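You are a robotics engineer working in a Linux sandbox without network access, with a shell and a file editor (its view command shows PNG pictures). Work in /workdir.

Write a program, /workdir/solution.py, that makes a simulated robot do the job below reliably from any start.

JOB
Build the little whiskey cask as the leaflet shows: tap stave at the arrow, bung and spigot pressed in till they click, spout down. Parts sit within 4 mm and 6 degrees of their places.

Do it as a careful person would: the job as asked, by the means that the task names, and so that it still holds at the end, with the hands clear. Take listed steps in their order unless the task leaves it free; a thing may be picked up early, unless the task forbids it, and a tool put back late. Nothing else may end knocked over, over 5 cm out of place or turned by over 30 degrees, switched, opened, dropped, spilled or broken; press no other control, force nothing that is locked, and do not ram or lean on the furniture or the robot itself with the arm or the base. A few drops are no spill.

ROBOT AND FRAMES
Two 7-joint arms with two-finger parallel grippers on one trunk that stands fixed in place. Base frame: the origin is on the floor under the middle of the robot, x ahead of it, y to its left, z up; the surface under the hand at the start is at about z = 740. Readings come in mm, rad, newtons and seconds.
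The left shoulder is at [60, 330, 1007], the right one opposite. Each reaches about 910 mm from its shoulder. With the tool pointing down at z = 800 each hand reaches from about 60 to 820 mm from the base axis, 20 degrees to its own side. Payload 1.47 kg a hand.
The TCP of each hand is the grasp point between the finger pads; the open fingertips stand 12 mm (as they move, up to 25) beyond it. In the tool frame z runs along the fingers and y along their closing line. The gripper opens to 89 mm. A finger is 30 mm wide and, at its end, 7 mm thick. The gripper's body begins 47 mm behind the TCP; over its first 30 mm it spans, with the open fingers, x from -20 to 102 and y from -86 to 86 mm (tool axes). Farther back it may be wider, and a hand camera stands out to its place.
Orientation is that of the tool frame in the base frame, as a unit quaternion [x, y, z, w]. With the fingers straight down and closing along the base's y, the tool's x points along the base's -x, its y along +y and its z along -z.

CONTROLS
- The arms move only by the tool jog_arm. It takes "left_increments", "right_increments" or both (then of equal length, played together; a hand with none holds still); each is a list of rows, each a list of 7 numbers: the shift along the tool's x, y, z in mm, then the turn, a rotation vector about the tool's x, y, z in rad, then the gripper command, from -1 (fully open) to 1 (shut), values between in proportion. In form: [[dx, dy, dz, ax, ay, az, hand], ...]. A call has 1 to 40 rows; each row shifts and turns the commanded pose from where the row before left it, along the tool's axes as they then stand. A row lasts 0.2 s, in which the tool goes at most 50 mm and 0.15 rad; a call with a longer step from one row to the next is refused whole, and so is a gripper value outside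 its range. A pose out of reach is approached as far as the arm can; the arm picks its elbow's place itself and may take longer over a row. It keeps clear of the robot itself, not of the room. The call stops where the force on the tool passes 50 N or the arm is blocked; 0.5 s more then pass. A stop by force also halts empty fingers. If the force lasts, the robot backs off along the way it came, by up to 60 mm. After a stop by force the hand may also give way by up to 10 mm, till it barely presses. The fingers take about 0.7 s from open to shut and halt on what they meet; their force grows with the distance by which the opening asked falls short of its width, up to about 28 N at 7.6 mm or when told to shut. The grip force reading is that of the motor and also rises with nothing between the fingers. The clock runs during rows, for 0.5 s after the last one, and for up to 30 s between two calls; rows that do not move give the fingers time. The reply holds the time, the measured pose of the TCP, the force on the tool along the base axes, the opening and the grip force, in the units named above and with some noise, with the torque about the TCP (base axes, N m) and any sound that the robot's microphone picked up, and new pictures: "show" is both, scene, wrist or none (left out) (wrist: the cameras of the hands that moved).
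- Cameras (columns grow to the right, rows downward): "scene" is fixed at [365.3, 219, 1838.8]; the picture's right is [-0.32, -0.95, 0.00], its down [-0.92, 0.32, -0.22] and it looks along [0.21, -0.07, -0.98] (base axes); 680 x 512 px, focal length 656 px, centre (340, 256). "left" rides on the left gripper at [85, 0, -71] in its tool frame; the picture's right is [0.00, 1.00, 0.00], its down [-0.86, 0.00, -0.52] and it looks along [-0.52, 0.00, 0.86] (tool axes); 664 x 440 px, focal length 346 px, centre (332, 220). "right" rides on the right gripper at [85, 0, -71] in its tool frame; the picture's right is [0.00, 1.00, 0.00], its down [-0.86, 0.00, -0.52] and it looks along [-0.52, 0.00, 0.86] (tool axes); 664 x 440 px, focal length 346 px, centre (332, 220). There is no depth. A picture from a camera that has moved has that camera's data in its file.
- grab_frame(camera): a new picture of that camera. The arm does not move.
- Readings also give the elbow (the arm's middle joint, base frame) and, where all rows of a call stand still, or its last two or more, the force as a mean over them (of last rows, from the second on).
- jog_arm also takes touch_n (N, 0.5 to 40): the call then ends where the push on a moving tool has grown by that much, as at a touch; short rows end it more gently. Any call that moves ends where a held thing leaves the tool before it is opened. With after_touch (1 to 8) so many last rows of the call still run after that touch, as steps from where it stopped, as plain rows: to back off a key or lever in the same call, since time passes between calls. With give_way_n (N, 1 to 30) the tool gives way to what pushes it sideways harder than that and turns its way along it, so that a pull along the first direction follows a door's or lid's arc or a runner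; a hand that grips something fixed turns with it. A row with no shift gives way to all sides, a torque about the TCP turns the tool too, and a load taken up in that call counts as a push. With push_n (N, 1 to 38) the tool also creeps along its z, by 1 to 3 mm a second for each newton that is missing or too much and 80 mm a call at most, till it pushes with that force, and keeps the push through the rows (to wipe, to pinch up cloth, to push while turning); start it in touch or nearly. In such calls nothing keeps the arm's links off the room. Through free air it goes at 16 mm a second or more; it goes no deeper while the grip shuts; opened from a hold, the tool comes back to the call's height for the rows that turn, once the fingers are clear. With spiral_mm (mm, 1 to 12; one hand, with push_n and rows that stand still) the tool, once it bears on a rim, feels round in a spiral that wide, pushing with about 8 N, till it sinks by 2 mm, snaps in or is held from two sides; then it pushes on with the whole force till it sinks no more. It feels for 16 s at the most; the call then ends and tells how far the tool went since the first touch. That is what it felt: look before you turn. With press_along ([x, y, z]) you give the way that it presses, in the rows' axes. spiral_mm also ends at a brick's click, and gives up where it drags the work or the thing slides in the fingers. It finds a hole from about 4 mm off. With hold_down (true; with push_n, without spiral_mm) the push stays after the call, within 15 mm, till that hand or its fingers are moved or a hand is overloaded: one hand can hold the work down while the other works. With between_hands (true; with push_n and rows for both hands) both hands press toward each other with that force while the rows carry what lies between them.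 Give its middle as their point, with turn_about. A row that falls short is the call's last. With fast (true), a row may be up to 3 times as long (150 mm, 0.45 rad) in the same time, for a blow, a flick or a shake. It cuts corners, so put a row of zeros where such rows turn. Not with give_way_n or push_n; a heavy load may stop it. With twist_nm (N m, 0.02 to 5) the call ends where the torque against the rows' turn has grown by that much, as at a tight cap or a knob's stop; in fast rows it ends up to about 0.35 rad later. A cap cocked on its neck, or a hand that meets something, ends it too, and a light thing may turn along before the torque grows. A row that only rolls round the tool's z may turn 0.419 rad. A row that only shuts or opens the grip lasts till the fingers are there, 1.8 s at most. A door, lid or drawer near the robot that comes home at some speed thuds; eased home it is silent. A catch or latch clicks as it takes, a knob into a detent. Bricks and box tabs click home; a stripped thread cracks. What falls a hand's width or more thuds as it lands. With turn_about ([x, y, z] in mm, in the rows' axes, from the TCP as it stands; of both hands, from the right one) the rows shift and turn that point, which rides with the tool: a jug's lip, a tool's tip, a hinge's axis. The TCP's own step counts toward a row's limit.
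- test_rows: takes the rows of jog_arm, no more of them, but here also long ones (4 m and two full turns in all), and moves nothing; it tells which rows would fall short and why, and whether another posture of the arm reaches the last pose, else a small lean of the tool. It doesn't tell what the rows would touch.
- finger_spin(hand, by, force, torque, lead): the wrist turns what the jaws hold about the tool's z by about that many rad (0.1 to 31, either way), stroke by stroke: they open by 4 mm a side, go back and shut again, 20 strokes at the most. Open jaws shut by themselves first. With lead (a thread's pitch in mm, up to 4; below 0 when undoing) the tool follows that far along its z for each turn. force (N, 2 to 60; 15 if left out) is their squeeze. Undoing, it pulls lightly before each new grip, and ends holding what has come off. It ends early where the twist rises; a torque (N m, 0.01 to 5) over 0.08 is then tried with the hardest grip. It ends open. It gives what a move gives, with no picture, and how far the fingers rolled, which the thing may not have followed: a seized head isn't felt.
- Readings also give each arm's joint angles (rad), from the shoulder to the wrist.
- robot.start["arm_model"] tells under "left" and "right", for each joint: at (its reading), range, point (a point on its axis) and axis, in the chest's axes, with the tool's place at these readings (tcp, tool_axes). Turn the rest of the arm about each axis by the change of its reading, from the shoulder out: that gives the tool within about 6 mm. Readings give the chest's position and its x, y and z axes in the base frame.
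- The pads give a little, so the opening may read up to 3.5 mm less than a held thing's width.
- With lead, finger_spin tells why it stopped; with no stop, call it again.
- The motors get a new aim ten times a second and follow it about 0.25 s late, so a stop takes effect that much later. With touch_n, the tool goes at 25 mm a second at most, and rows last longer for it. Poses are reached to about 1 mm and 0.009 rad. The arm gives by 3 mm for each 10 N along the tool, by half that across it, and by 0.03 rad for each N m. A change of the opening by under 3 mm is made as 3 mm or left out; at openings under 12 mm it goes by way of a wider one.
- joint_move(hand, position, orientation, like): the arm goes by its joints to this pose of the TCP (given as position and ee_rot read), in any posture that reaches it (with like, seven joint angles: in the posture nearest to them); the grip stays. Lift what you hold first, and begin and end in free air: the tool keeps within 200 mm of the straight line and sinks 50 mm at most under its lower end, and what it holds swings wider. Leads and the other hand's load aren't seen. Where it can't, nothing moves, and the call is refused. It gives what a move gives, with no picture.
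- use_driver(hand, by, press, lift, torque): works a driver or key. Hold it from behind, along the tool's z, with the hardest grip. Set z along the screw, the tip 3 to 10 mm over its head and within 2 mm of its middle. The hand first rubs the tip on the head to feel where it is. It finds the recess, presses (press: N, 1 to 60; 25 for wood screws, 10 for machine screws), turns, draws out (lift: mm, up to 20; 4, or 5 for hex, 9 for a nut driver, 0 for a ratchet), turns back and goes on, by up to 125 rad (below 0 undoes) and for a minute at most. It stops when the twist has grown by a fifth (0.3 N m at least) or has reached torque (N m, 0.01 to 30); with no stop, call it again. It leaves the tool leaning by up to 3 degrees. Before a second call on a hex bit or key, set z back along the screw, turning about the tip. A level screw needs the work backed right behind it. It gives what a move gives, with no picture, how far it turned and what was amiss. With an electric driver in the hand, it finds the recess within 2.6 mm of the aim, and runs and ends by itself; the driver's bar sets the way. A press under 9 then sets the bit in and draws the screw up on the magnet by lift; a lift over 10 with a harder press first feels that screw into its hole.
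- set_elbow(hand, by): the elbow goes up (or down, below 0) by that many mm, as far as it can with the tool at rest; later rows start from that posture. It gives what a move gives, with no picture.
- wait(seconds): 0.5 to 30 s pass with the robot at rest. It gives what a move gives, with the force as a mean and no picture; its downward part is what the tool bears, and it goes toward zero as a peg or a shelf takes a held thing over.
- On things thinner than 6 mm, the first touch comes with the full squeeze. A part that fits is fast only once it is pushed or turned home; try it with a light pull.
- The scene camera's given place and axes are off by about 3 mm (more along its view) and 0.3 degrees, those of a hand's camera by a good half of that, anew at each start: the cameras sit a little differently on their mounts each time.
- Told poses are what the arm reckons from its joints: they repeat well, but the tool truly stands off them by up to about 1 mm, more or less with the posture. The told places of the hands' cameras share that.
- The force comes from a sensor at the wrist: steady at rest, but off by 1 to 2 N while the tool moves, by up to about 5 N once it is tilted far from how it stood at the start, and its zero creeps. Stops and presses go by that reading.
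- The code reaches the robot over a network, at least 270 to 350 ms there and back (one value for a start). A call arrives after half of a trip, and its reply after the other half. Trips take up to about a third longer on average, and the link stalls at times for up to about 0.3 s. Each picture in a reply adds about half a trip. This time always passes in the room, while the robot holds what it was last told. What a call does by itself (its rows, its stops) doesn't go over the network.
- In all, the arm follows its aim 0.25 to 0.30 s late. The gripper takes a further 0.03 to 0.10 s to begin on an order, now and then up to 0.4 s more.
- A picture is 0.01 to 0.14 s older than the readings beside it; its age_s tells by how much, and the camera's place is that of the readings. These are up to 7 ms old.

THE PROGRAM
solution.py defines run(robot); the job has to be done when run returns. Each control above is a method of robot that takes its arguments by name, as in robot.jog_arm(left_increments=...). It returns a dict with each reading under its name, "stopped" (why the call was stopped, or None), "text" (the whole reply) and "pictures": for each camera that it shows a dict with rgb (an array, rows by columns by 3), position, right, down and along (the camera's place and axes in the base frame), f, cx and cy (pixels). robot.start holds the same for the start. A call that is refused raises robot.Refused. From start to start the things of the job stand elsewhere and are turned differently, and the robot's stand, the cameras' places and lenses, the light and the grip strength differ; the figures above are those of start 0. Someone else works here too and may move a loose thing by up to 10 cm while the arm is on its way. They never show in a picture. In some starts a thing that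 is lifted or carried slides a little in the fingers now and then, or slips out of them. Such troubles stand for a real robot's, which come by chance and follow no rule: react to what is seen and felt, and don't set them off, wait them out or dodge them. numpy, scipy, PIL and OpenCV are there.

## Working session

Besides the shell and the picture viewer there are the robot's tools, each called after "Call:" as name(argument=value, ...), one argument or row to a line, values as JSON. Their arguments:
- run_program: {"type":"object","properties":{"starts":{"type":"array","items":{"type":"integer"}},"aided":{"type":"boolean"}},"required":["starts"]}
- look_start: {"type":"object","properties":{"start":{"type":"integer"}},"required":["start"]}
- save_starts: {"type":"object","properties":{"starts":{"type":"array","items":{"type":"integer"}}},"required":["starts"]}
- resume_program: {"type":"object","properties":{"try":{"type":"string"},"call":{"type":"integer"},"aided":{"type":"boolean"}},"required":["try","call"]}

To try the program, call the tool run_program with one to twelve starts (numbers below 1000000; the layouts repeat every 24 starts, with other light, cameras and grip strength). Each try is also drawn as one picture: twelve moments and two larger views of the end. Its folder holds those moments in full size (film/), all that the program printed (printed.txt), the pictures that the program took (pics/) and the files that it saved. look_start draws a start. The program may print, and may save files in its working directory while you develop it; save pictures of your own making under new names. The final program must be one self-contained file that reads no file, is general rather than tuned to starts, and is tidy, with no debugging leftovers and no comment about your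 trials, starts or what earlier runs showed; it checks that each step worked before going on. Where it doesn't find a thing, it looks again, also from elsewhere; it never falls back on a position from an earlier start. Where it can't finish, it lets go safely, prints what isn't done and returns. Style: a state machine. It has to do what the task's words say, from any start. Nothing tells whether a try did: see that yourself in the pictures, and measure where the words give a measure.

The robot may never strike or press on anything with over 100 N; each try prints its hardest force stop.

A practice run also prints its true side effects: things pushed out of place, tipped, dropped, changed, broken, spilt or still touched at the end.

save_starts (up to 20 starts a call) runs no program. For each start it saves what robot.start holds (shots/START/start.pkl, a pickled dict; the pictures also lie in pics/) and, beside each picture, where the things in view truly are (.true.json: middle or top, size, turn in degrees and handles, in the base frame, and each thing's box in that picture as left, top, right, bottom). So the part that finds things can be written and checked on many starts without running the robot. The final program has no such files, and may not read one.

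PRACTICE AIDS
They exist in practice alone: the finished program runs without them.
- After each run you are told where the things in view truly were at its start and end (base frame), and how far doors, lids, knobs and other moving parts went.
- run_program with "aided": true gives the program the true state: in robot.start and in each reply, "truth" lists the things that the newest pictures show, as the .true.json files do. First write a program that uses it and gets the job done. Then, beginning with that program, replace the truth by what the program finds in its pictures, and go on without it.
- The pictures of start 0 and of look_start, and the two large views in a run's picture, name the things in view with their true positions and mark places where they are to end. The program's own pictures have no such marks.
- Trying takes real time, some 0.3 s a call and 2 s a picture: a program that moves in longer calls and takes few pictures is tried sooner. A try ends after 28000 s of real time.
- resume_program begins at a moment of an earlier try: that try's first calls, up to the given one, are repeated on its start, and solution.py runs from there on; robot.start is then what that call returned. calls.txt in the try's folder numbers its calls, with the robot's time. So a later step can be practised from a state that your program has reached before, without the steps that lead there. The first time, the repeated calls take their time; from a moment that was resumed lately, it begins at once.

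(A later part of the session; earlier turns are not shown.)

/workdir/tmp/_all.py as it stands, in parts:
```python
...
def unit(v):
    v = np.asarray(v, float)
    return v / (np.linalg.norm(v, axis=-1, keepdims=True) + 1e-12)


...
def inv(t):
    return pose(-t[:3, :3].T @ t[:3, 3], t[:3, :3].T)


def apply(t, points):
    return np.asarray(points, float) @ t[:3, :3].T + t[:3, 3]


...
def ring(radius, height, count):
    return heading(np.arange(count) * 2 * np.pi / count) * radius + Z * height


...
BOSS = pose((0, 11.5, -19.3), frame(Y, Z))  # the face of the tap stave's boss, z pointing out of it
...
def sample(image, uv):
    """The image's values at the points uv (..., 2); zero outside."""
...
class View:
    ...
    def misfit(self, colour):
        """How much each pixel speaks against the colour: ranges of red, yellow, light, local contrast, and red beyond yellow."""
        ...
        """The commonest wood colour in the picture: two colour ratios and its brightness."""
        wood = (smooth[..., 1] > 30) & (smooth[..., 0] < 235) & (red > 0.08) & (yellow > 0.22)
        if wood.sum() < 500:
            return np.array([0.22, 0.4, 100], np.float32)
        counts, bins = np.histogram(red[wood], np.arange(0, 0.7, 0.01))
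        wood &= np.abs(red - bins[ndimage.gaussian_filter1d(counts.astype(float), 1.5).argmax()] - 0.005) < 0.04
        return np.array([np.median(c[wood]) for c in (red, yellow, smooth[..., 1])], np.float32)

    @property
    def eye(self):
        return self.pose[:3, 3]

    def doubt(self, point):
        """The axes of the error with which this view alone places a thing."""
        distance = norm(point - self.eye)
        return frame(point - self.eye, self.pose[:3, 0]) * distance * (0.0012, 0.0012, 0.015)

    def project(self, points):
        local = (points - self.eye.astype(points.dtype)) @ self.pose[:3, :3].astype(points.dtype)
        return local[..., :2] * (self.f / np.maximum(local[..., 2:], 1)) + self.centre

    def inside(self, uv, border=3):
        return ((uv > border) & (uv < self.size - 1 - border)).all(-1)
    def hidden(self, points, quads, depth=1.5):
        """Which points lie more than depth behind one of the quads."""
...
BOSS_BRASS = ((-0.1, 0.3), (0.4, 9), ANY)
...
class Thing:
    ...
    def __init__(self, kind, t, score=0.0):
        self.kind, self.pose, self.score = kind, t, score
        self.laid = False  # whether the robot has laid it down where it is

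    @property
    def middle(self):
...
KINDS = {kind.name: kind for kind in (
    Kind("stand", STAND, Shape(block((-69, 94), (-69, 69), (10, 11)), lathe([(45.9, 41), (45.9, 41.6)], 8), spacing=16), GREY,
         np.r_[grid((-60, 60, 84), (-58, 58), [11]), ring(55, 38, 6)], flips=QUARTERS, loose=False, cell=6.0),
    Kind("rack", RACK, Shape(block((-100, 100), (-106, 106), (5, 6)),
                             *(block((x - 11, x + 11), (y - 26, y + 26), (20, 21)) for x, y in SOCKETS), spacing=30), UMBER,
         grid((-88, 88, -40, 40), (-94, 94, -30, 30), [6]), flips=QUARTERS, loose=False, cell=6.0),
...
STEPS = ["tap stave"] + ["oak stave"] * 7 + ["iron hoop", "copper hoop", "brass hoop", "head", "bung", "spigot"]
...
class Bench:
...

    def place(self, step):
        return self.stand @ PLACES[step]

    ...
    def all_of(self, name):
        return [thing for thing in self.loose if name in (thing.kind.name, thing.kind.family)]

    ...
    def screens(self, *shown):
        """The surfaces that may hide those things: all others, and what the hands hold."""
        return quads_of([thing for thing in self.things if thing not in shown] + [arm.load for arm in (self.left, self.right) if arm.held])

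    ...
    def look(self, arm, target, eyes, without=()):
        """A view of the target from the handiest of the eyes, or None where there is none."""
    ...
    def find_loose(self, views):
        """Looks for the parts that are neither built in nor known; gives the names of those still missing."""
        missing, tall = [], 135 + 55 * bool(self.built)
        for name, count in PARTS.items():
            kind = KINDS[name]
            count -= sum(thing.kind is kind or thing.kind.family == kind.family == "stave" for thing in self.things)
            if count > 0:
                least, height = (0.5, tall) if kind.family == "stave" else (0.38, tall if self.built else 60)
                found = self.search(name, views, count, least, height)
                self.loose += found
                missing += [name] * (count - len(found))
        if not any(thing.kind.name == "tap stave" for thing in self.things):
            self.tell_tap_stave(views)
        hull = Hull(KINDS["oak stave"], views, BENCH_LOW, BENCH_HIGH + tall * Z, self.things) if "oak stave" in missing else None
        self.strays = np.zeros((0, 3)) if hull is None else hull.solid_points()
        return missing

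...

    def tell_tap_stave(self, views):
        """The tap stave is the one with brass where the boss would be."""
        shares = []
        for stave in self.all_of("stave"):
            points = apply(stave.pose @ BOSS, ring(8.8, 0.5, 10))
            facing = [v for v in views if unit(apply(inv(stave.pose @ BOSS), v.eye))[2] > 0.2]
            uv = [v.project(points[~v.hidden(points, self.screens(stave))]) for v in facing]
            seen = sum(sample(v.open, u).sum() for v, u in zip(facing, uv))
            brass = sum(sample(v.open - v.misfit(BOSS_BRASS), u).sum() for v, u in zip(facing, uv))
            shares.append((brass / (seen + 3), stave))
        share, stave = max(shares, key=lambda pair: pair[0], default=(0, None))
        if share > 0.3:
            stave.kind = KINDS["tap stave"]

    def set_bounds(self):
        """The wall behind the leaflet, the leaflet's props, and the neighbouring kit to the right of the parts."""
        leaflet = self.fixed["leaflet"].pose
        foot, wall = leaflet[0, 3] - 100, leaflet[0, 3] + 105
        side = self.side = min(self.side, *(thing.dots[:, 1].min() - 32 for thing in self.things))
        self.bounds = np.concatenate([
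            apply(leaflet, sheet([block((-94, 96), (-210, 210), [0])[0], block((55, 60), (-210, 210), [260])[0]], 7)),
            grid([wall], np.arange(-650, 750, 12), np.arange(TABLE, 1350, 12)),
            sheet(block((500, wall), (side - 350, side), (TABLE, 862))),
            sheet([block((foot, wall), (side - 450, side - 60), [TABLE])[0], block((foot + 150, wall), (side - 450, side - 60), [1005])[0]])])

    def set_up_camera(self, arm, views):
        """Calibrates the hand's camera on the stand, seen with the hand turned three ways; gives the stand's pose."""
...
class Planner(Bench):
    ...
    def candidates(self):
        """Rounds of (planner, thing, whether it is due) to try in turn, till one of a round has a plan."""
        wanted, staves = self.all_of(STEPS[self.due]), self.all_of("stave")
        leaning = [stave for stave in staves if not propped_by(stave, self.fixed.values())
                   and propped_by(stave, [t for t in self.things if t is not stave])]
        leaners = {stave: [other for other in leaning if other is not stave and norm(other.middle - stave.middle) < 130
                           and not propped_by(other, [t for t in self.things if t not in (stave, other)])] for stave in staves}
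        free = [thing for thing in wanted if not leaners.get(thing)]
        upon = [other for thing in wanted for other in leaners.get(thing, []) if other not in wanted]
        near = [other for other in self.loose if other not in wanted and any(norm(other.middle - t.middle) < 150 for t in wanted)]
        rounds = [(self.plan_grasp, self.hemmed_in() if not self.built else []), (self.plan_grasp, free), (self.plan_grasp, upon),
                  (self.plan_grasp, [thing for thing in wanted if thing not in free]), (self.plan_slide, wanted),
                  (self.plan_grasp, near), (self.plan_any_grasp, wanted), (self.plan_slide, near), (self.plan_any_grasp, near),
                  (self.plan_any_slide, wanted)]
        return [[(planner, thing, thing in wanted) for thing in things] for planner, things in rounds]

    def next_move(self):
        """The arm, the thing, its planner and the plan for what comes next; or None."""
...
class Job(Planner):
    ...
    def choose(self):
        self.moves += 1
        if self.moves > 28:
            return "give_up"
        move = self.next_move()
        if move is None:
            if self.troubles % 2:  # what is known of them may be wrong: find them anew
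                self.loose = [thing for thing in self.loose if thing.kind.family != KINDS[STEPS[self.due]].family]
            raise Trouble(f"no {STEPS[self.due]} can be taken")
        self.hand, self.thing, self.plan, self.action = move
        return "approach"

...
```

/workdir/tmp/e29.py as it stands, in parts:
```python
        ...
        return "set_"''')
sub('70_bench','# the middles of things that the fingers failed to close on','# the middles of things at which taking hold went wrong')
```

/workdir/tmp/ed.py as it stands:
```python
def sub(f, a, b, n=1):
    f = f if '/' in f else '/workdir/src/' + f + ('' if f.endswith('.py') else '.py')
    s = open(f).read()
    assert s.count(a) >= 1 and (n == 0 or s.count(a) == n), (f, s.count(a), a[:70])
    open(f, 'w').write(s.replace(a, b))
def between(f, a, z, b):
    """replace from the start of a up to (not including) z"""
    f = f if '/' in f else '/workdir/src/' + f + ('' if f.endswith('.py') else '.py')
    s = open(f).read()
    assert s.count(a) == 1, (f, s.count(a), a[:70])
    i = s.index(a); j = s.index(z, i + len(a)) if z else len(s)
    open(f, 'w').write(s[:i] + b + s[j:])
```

View /workdir/tmp/a.png

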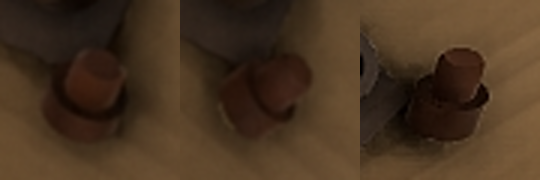

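```bash
cd /workdir; grep -l "tap stave slipped" runs/0*/log.txt | tr '\n' ' '; cat > tmp/e31.py <<'E'
from ed import *
sub('30_find','''        self.laid = False  # whether the robot has laid it down where it is
''','''        self.laid = False  # whether the robot has laid it down where it is
        self.plain = False  # whether a stave is known not to be the tap stave
''')
sub('70_bench','''        if not any(thing.kind.name == "tap stave" for thing in self.things):
            self.tell_tap_stave(views)
''','''        self.tell_tap_stave(views)
''')
between('70_bench','''    def tell_tap_stave(self, views):''','''    def set_bounds(self):''','''    def tell_tap_stave(self, views):
        """The tap stave is the one with brass where the boss would be."""
        shares = []
        for stave in self.suspects:
            points = apply(stave.pose @ BOSS, ring(8.8, 0.5, 10))
            facing = [v for v in views if unit(apply(inv(stave.pose @ BOSS), v.eye))[2] > 0.2]
            uv = [v.project(points[~v.hidden(points, self.screens(stave))]) for v in facing]
            seen = sum(sample(v.open, u).sum() for v, u in zip(facing, uv))
            brass = sum(sample(v.open - v.misfit(BOSS_BRASS), u).sum() for v, u in zip(facing, uv))
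            stave.plain = seen > 8 and brass < 0.1 * seen
            shares.append((brass / (seen + 3), stave))
        share, likeliest = max(shares, key=lambda pair: pair[0], default=(0, None))
        if share > 0.3:
            likeliest.kind = KINDS["tap stave"]
            for stave in self.all_of("oak stave"):
                stave.plain = True

    def search_tap_stave(self):
        """Looks from the front at the staves that may be the tap stave, till one is."""
        ways = np.concatenate([ring(np.cos(rise), np.sin(rise), 12) for rise in (0.6, 0.9, 1.2)])
        for stave in self.suspects:
            middle, front = (stave.pose @ BOSS)[:3, [3, 2]].T
            eyes = [(middle + 230 * way, 4 - 4 * way @ front) for way in ways if way @ front > 0.3 and stave in self.suspects]
            self.tell_tap_stave([v for v in [self.look(self.left, middle, eyes, [stave])] if v])

''')
sub('70_bench','''    def place(self, step):''','''    @property
    def suspects(self):
        """While the tap stave isn't known, the staves that may be it."""
        known = any(thing.kind.name == "tap stave" for thing in self.things)
        return [] if known else [stave for stave in self.all_of("stave") if not stave.plain]

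    def place(self, step):''')
sub('75_plan','''        wanted, staves = self.all_of(STEPS[self.due]), self.all_of("stave")
''','''        wanted, staves = self.all_of(STEPS[self.due]) or self.suspects, self.all_of("stave")
''')
sub('75_plan','''[[(planner, thing, thing in wanted) for thing in things]''','''[[(planner, thing, thing.kind.name == STEPS[self.due]) for thing in things]''')
sub('80_job','''        move = self.next_move()
''','''        self.search_tap_stave()
        move = self.next_move()
''')
E
cd tmp; python3 e31.py; cd ..; cat dev/exp.py | head -30; sed -n 1,30p dev/debug.py | cut -c1-200
```

```text
runs/024_start368/log.txt def exp(job, robot, real, state):
    log("cwd", os.getcwd())
    if int(job.left.tool[0, 3]) % 2:
        log("NO HOLD"); Job.hold_cask = lambda self, arm: None
    return state
# ---- development hooks (not part of the final program)
import os, pickle, sys, time, traceback
np.set_printoptions(precision=2, suppress=True, linewidth=200)
LOG = open("log.txt", "w", buffering=1)
DBG = dict(calls=0, n=0, job=None, t0=time.time())
CONF = eval(open("/workdir/dev/conf.txt").read())
import builtins; _print = builtins.print
def log(*a): _print("[%d]" % DBG["calls"], *a, file=LOG)
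def deg(step): return (np.array(step) * [1, 1, 1, 57.3, 57.3, 57.3]).round(1)
def overlay(tag, views, things):
    ims = []
    for v in views[-4:]:
        im = cv2.resize((255 * (v.rgb[..., ::-1] / 255.) ** .7).astype(np.uint8), None, fx=2, fy=2, interpolation=cv2.INTER_CUBIC)
        for n, th in enumerate(things):
            k, w = v.shown_edges(th.kind.shape, th.pose)
            for p in (v.project(apply(th.pose, th.kind.shape.points[k])) + .5) * 2 - .5:
                cv2.circle(im, tuple(np.round(p).astype(int).tolist()), 1, [(0, 255, 0), (255, 0, 255), (255, 255, 0)][n % 3], -1)
        u = np.clip(v.project(things[0].middle) * 2 - 280, 0, v.size * 2 - 560).astype(int)
        ims.append(im[u[1]:u[1] + 560, u[0]:u[0] + 560])
    name = "d%03d_%s.jpg" % (DBG["calls"], tag.replace(" ", "_"))
    cv2.imwrite(name, np.hstack(ims))
def wrap(cls, name):
    def deco(f):
        old = getattr(cls, name)
        setattr(cls, name, lambda self, *a, **k: f(old, self, *a, **k))
    return deco
@wrap(View, "__init__")
def _(old, self, picture, *a, **k):
    old(self, picture, *a, **k); self.rgb = picture["rgb"]
@wrap(Arm, "snap")
```

```bash
cd /workdir; ls; wc -l src/*.py; cat dev/build.py | head -40; ls runs 2>/dev/null | tail -3
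```

```text
dev
pics
runs
shots
solution.py
src
src_v1
start0
tmp
   105 src/00_head.py
   111 src/10_shapes.py
   253 src/20_view.py
   356 src/30_find.py
   230 src/40_arm.py
   298 src/50_move.py
   419 src/60_grasp.py
   362 src/70_bench.py
   205 src/75_plan.py
   450 src/80_job.py
  2789 total
import glob,sys
def source(upto='99'):
    return ''.join(open(f).read() for f in sorted(glob.glob('/workdir/src/[0-9]*.py')) if f.split('/')[-1][:2]<=upto)
if __name__=='__main__':
    s=source().rstrip('\n')+'\n'
    for f in sys.argv[1:]: s+='\n\n'+open(f).read().replace('eval(open("/workdir/dev/conf.txt").read())',open('/workdir/dev/conf.txt').read().strip())
    open('/workdir/solution.py','w').write(s); print(len(s.splitlines()),'lines')
027_start447
027_start450
027_start455
```

```bash
cd /workdir; cat src/80_job.py
```

```text
# ---------------------------------------------------------------- the job

SURVEY_SHIFTS = [(0, 0), (-45, 40), (35, -45), (-40, -45), (30, 50)]


class Job(Planner):
    """The state machine: each state is a method that gives the name of the next."""

    def __init__(self, robot):
        super().__init__(robot)
        self.hand, self.thing, self.plan, self.action = self.left, None, None, None
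        self.surveys, self.calibrated = 0, False
        self.moves = 0  # since the last part went in
        self.home = {BUNG_STEP: False, SPIGOT_STEP: False}  # whether these have clicked

    def step(self, state):
        try:
            return getattr(self, state)()
        except Trouble as trouble:
            print(f"{state}: {trouble}")
            self.troubles += 1
            return "recover" if self.troubles < 12 else "give_up"

    @property
    def unpressed(self):
        """The steps whose parts are in their holes but haven't clicked."""
        return [step for step, home in self.home.items() if step in self.built and not home]

    def onward(self):
        return "push_home" if self.unpressed else "inspect" if self.due is None else "choose"

    def build_in(self, step, thing):
        self.built[step] = thing
        if step not in self.unpressed:
            thing.pose = self.place(step)
            self.moves = self.troubles = 0
        return self.onward()

    # ------------------------------------------------------------ finding and taking

    def survey(self):
        """Looks over the whole bench, each time from other places."""
        shift = SURVEY_SHIFTS[self.surveys % len(SURVEY_SHIFTS)]
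        self.surveys += 1
        views = {arm: self.sweep(arm, shift) for arm in (self.right, self.left)}
        both = views[self.left] + views[self.right]
        self.forget_moved(both)
        self.find_fixed(both)
        if "stand" not in self.fixed or "leaflet" not in self.fixed:
            raise Trouble("the stand or the leaflet isn't in sight")
        missing = self.find_loose(both)
        self.set_bounds()
        if self.calibrated and STEPS[self.due or 0] in missing and not self.all_of(STEPS[self.due or 0]):
            self.search_cask(missing, both)
        if not self.calibrated:
            self.move_stand(self.set_up_camera(self.left, views[self.left]))
            self.set_up_camera(self.right, views[self.right])
            self.calibrated = True
            for thing in self.things:
                if thing is not self.fixed["stand"]:
                    self.refit(thing, views[self.left if thing.middle[1] > 0 else self.right], 0.2)
            self.find_loose(both)
            self.set_bounds()
        self.find_built(both, missing)
        if len(self.strays):
            self.search_strays(both)
        return self.onward()

    def choose(self):
        self.moves += 1
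        if self.moves > 28:
            return "give_up"
        self.search_tap_stave()
        move = self.next_move()
        if move is None:
            if self.troubles % 2:  # what is known of them may be wrong: find them anew
                self.loose = [thing for thing in self.loose if thing.kind.family != KINDS[STEPS[self.due]].family]
            raise Trouble(f"no {STEPS[self.due]} can be taken")
        self.hand, self.thing, self.plan, self.action = move
        return "approach"

    def approach(self):
        """Looks at the thing from the side and from over it, and plans anew on what shows."""
        arm, thing = self.hand, self.thing
        if arm.crowded([self.action.posture]):
            self.park(arm.other)
        views = [v for v in [self.side_view(arm, thing, [(self.action.above @ CAMERA)[:3, 3]])] if v]
        for look in range(3):
            self.go(arm, self.action.posture, [self.action.poses[k] for k in (0, -2, -1)])
            views.append(arm.snap())
            if not self.refit(thing, views):
                self.loose.remove(thing)
                raise Trouble(f"the {thing.kind.name} isn't where it was")
            for other in [*self.loose, *self.fixed.values()] * (look == 0):
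                if other not in (thing, self.fixed["stand"]) and norm(other.middle - thing.middle) < 190 and not self.recheck(other, views):
                    raise Trouble(f"the {other.kind.name} isn't where it was")
            self.action = self.plan()
            if self.action is None:
                return "choose"
            if np.dot(apart(arm.tool, self.action.above), (1, 100)) < 25:
                break
        else:
            self.go(arm, self.action.posture, [self.action.poses[k] for k in (0, -2, -1)])
        return "take" if isinstance(self.action, Grasp) else "slide"

    def take(self):
        arm, thing, grasp = self.hand, self.thing, self.action
        tool = grasp.poses[0]
        arm.failures.append(tool)
        self.balks.append(thing.middle)
        arm.clicked = arm.other.clicked = False
        arm.opening = grasp.opening
        arm.move(grasp.above, stride=10)
        arm.grip(grasp.opening)
        arm.move(backed(tool, 36), stride=20, exact=True)
        unladen = arm.force[2]
        if arm.feel(tool, stride=5) > 2.5:
            raise Trouble(f"the fingers met something on the way to the {thing.kind.name}")
        arm.grip(0)
        if not -4.5 < arm.width - grasp.width < (2.5 if grasp.final else 5):
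            arm.grip(grasp.opening)
            raise Trouble(f"the {thing.kind.name} isn't between the fingers as it should be")
        self.loose.remove(thing)
        arm.held, arm.held_width = Thing(thing.kind, inv(squared(thing.kind, grasp.pose))), grasp.width
        if not self.lift(thing, unladen, *grasp.poses):
            arm.held = None
            arm.grip(grasp.opening)
            arm.trail = [backed(arm.tool, 75)]
            raise Trouble(f"the {thing.kind.name} doesn't come free")
        arm.failures.pop()
        self.balks.pop()
        return "set_" + thing.kind.family if grasp.final else "set_down"

    def lift(self, thing, unladen, tool, free, lifted):
        """Lifts the load, and gives whether it came alone; a stave that leans in a socket is stood up first, or it jams there."""
        arm, heavy = self.hand, 2.5 if thing.kind.family == "stave" else 4.0
        foot = pose(apply(thing.pose, -55 * Z))
        socketed = thing.kind.family == "stave" and thing.tilt < 0.2 and foot[2, 3] > TABLE + 10.5
        for share in (0.7, 1.2, 0.3) if socketed else (0,):
            motion = foot @ nudged(SAME, np.r_[0, 0, 0, share * np.cross(thing.pose[:3, 2], Z)]) @ inv(foot)
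            arm.trail = [lifted, motion @ free]
            for poses in (line(arm.aim, motion @ tool, 3) + line(motion @ tool, motion @ free, 6), line(motion @ free, lifted, 25)):
                if arm.jog(poses) or unladen - arm.force[2] > heavy:
                    arm.jog(line(arm.aim, motion @ tool, 6))
                    break
            else:
                return True
        return False

    def slide(self):
        """Pushes the thing along with the fingertips, or presses them on it and draws it along."""
        arm, thing, slide = self.hand, self.thing, self.action
        start, *path, away = slide.poses
        arm.opening = slide.opening
        arm.move(slide.above, stride=10)
        arm.grip(slide.opening)
        arm.failures.append(start)
        if slide.pushed:
            arm.move(line(slide.above, start, 1)[-22], stride=15, exact=True)
            if arm.feel(start, touch=4) > 1.5:
                raise Trouble(f"the fingertips met something behind the {thing.kind.name}")
            way = unit(slide.shift)
            thing.pose = shifted(thing.pose, way * max(0, norm(slide.shift) - arm.feel(path[0], touch=6, stride=4)))
            clear = shifted(arm.tool, -RUN_UP * way)
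        else:
            arm.move(shifted(start, 9 * Z), stride=15, exact=True)
            if not 0.5 < arm.feel(shifted(start, -7 * Z), touch=3, stride=1.5) < 13:
                raise Trouble(f"the fingertips don't meet the {thing.kind.name} as they should")
            first = arm.aim
            arm.press(-Z, 5, [t @ inv(start) @ first for t in path])
            thing.pose, clear = slide.goal, shifted(arm.tool, 12 * Z)
        arm.trail = [shifted(away, (arm.tool - path[-1])[:3, 3]), clear]
        arm.retreat()
        views = [arm.snap()]
        views += [v for v in [self.side_view(arm, thing, [views[0].eye])] if v]
        if not self.refit(thing, views):
            self.loose.remove(thing)
            raise Trouble(f"the {thing.kind.name} didn't slide as it should")
        return "choose"

    # ------------------------------------------------------------ setting parts in

    def both_views(self):
        return [self.hand.other.snap(), self.hand.snap()]

    def carry(self, ways):
        """Brings the load to the start of the best of the ways, under the other hand's eye; gives that way's poses."""
        arm, tool = self.hand, inv(self.hand.held.pose)
        if arm.other.post is not None:
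            self.watch(arm.other)
        stand = self.stand
        _, q, poses = self.best_way(arm, self.room(arm, alone=True), tool, arm.held_width, ways(tool))
        if q is None:
            raise Trouble(f"there is no way on with the {arm.held.kind.name} as it is held")
        self.go(arm, q, [t @ tool for t in poses[1:]])
        if arm.other.post is None:
            self.watch(arm.other)
        if self.stand is not stand:
            raise Trouble("the stand has moved")
        return poses

    def sighted(self, shape, t, views, shown, slack=(2, 2, 1, 1e-3, 1e-3, 0.01)):
        """The motion that takes a shape from its pose to where the views show it, if they do."""
        seen, share, total = fit(shape, t, views, slack, screens=self.screens(*shown))
        return seen @ inv(t) if share > 0.3 and total > 15 else SAME

    def hold_at(self, t, stride=20.0):
        self.hand.move(t @ inv(self.hand.held.pose), stride, exact=True)

    def feel_to(self, t, touch=5.0, stride=3.0):
        return self.hand.feel(t @ inv(self.hand.held.pose), touch, stride)

    def work_in(self, t, enough, width=3):
        """Feels the load toward a pose; where it catches more than enough short of that, feels round for the way in."""
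        arm, way = self.hand, unit((t - self.hand.load.pose)[:3, 3])
        if self.feel_to(t, touch=5, stride=2) > enough:
            arm.press(way, 9, spiral_mm=width)
        if (t - arm.load.pose)[:3, 3] @ way > enough:
            raise Trouble(f"the {arm.held.kind.name} doesn't go in")

    def poke(self, arm, q, tool, way):
        """Sets the shut fingertips of an empty hand against the cask."""
        self.go(arm, q, [tool])
        arm.move(shifted(tool, -9 * way), stride=10, exact=True)
        if not 0.5 < arm.feel(shifted(tool, 9 * way), touch=3, stride=1.5) < 17:
            raise Trouble(f"the {arm.side} fingertips don't meet the cask as they should")

    def hold_cask(self, arm):
        """Has an empty hand hold the cask against a push from the side; gives whether it can."""
        arm.grip(0)
        hold = self.plan_hold(arm)
        if hold is not None:
            self.poke(arm, *hold)
            for force in (12, 22, 32) if hold[2] @ Z < -0.5 else ():
                arm.press(-Z, force, hold_down=True)
        return hold is not None

    def let_go(self, play, back=50):
        """Opens the fingers by play and draws the hand back; gives the thing as it was left."""
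        arm, thing = self.hand, self.hand.load
        arm.held = None
        arm.grip(arm.held_width + play)
        arm.trail = [backed(arm.aim, back)]
        arm.retreat()
        return thing

    def set_down(self):
        """Sets the load on the bench, to be taken anew."""
        arm = self.hand
        goal = self.carry(lambda tool: self.ways_down(arm, arm.load))[-1]
        for height in (8, 3):
            self.check_load(arm, self.both_views())
            self.hold_at(shifted(goal, height * Z))
        self.feel_to(shifted(goal, -0.8 * Z), touch=3, stride=1)
        kind = arm.held.kind
        thing = self.at_rest(kind, self.let_go(20 if kind.size > 100 else 10).pose)
        thing.laid = thing.tilt > 1
        self.loose.append(thing)
        views = self.both_views()
        return "choose" if self.refit(thing, views) else self.seek(thing, views)

    def seek(self, thing, views):
        """Looks closely round the place where a thing should be, as it may have tipped or rolled."""
        views = views + self.close_views(self.hand, thing)
        self.loose.remove(thing)
        reach = thing.kind.size / 2 + 50
        found = find(thing.kind, views, np.maximum(thing.middle - reach, BENCH_LOW), thing.middle + reach, self.things, 1, 0.5, True)
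        if not found:
            raise Trouble(f"the {thing.kind.name} isn't where it should be")
        found[0].laid = thing.laid
        self.loose += found
        return "choose"

    def set_stave(self):
        """Down beside its neighbours, in toward the middle just over the rim, and down into the groove."""
        arm, step = self.hand, self.due
        start, low, slot = self.carry(functools.partial(self.ways_in, step))
        self.check_load(arm, self.both_views())
        self.hold_at(start)
        if self.feel_to(low, stride=5) > 3:
            raise Trouble("the stave met something on its way down")
        views = self.both_views()
        self.check_load(arm, views)
        slot = self.sighted(STAND, self.stand, views[1:], [self.fixed["stand"]]) @ slot
        self.hold_at(slot @ pose((0, 5, 21)), stride=3)
        self.feel_to(slot @ pose((0, 0.5, 20.5)), touch=6, stride=1.5)
        self.work_in(slot @ pose(-1.2 * Z), 4, width=2)
        return self.confirm(step, self.let_go(10), (5, 0.09))

    def confirm(self, step, thing, limits=(3.5, 0.09)):
        """Checks by eye that the part sits in its place."""
        self.built[step], thing.score, views = thing, 0.0, self.both_views()
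        for t in (thing.pose, self.place(step)):
            thing.pose = t
            if self.refit(thing, views, max(0.3, thing.score - 0.04)) and (self.misplaced(step, thing) < limits).all():
                return self.build_in(step, thing)
        del self.built[step]
        raise Trouble(f"the {thing.kind.name} isn't in its place")

    def centre_over(self, end, height, shape, t, shown):
        """Brings the load to a height over its end pose, going by how both cameras see it and its target."""
        for _ in range(2):
            views = self.both_views()
            self.check_load(self.hand, views)
            goal = self.sighted(shape, t, views, shown) @ end
            self.hold_at(shifted(goal, height * Z), stride=10)
        return goal

    def set_hoop(self):
        """Level and centred over the staves; from there it slides down to its ledge."""
        step, staves = self.due, [self.built[k] for k in range(8)]
        end = self.carry(functools.partial(self.ways_in, step))[-1]
        end = self.centre_over(end, 7, CASK, self.stand, staves)
        if self.feel_to(end, touch=3, stride=1.5) > 3:
            raise Trouble("the hoop doesn't go over the staves")
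        hoop = self.let_go(16)
        hoop.pose = self.place(step)
        return self.confirm(step, hoop)

    def set_head(self):
        staves = [self.built[k] for k in range(8)]
        end = self.carry(functools.partial(self.ways_in, HEAD_STEP))[-1]
        end = self.centre_over(end, 14, CASK, self.stand, staves)
        self.work_in(shifted(end, -1.5 * Z), 4.5)
        return self.confirm(HEAD_STEP, self.let_go(16))

    def set_bung(self):
        """Stands the bung in the head's hole; it is pressed home afterwards."""
        head = self.built[HEAD_STEP]
        end = self.carry(functools.partial(self.ways_in, BUNG_STEP))[-1]
        rise = (end - self.place(BUNG_STEP))[2, 3]
        end = pose(apply(head.pose, (HEAD_TOP + rise) * Z), end[:3, :3])
        end = self.centre_over(end, 19 - rise, HEAD, head.pose, [head])
        self.work_in(end, 9.5 - rise)
        self.home[BUNG_STEP] = self.hand.clicked
        return self.confirm(BUNG_STEP, self.let_go(12), (10, 0.2))

    def line_up_spigot(self, end):
        """Measures how the spigot is held, and gives its end pose as both cameras see the tap stave."""
        views = self.both_views()
        self.check_load(self.hand, views)
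        return self.sighted(TAP_STAVE, self.place(0), views, [self.built[0]]) @ end

    def set_spigot(self):
        """Pushes the spigot into the tap stave's boss, while the other hand holds the cask down."""
        arm = self.hand
        end = self.carry(functools.partial(self.ways_in, SPIGOT_STEP))[-1]
        goal = self.line_up_spigot(end)
        for aside in 0.8 * X + np.r_[[np.zeros(3)], ring(1.4, 0, 6), ring(2.6, 0, 9)]:
            self.hold_at(goal @ pose(-22 * X), stride=10)
            goal = self.line_up_spigot(end)
            aim = goal @ pose((0, aside[1], aside[0]))
            self.hold_at(aim @ pose(-21 * X), stride=5)
            short = self.feel_to(aim, touch=4, stride=2)
            if short < 11:
                break
        else:
            raise Trouble("the spigot doesn't find its hole")
        if not arm.clicked and self.hold_cask(arm.other):
            arm.shove(goal[:3, 0], short + 7)
        self.home[SPIGOT_STEP] = arm.clicked
        spigot = self.let_go(10)
        arm.other.retreat()
        spigot.pose = self.place(SPIGOT_STEP) @ pose(X * min(0, apply(inv(goal), spigot.pose[:3, 3])[0]))
        return self.build_in(SPIGOT_STEP, spigot)

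    def push_home(self):
        """Pushes the bung or the spigot in with the fingertips till it clicks; one that won't is taken out and set anew."""
        step = self.unpressed[0]
        part, way = self.built[step], -Z if step == BUNG_STEP else self.place(step)[:3, 0]
        if self.troubles and (not self.refit(part, self.close_views(self.hand, part), 0.3) or self.misplaced(step, part)[0] > 16):
            del self.built[step]
            raise Trouble(f"the {part.kind.name} is no longer in its hole")
        for arm in (self.hand, self.hand.other):
            arm.grip(0)
            push = self.plan_poke(arm, [(0, apply(part.pose, 15 * Z if step == BUNG_STEP else -27 * X), way)])
            if push is not None:
                self.poke(arm, *push)
                if step == BUNG_STEP or self.hold_cask(arm.other):
                    arm.failures.append(push[1])
                    arm.shove(way, 16)
                    part.pose = shifted(part.pose, way * (way @ (arm.tool - push[1])[:3, 3]))
                    break
                arm.retreat()
        arm.retreat()
        arm.other.retreat()
        if not arm.clicked and self.troubles < 2:
            raise Trouble(f"the {part.kind.name} doesn't click")
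        if not arm.clicked and (step == SPIGOT_STEP or self.misplaced(step, part)[0] > 2):
            self.loose.append(self.built.pop(step))
            return "choose"
        self.home[step] = True
        return self.build_in(step, part)

    def inspect(self):
        """Looks the finished cask over from both sides, and takes the hands away."""
        views = []
        for arm in (self.right, self.left):
            self.park(arm.other)
            self.watch(arm)
            views.append(arm.snap())
        self.park(self.left)
        doubtful = [part.kind.name for part in self.built.values() if not self.recheck(part, views)]
        print("The cask is built." if not doubtful else "The cask is built, but these don't show clearly: " + ", ".join(doubtful))
        return "done"

    # ------------------------------------------------------------ when something goes wrong

    def recover(self):
        """Back into free air; then once more with what is held, or on with a new look at the bench."""
        for arm in (self.left, self.right):
            arm.held = arm.held if arm.holds else None
            arm.retreat()
        if not self.hand.held:
            return "survey"
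        if self.troubles < 3 and self.action.final:
            return "set_" + self.hand.held.kind.family
        return "set_down" if self.troubles % 2 else "unload"

    def unload(self):
        """Lowers the load on a free spot till it touches, however it is held, and lets go."""
        arm = self.hand
        room = self.room(arm, alone=True)
        for place, _, _ in sorted(self.free_spots(arm, arm.load), key=lambda spot: -min(spot[2], 90)):
            for spin in SPINS:
                tool = pose(np.r_[place, TABLE + arm.held.kind.size + 45], spin[:3, :3] @ frame(-Z, X))
                low = shifted(tool, -(arm.held.kind.size + 18) * Z)
                q, _ = arm.posture(room, tool, [low])
                if q is not None and room.body(low, WIDE) > 8:
                    self.go(arm, q, [low])
                    arm.feel(low, touch=3, stride=5)
                    self.let_go(20)
                    return "survey"
        raise Trouble(f"there is no place to put the {arm.held.kind.name}")

    def give_up(self):
        for way_out_of_it in (self.recover, lambda: self.hand.held and self.unload(), lambda: self.park(self.hand)):
            try:
                way_out_of_it()
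            except Trouble as trouble:
                print(trouble)
        left = [name for step, name in enumerate(STEPS) if step not in self.built or step in self.unpressed]
        print("Not done:", ", ".join(left) or "the last check")
        return "done"


def run(robot):
    job, state = Job(robot), "survey"
    while state != "done":
        state = job.step(state)
```

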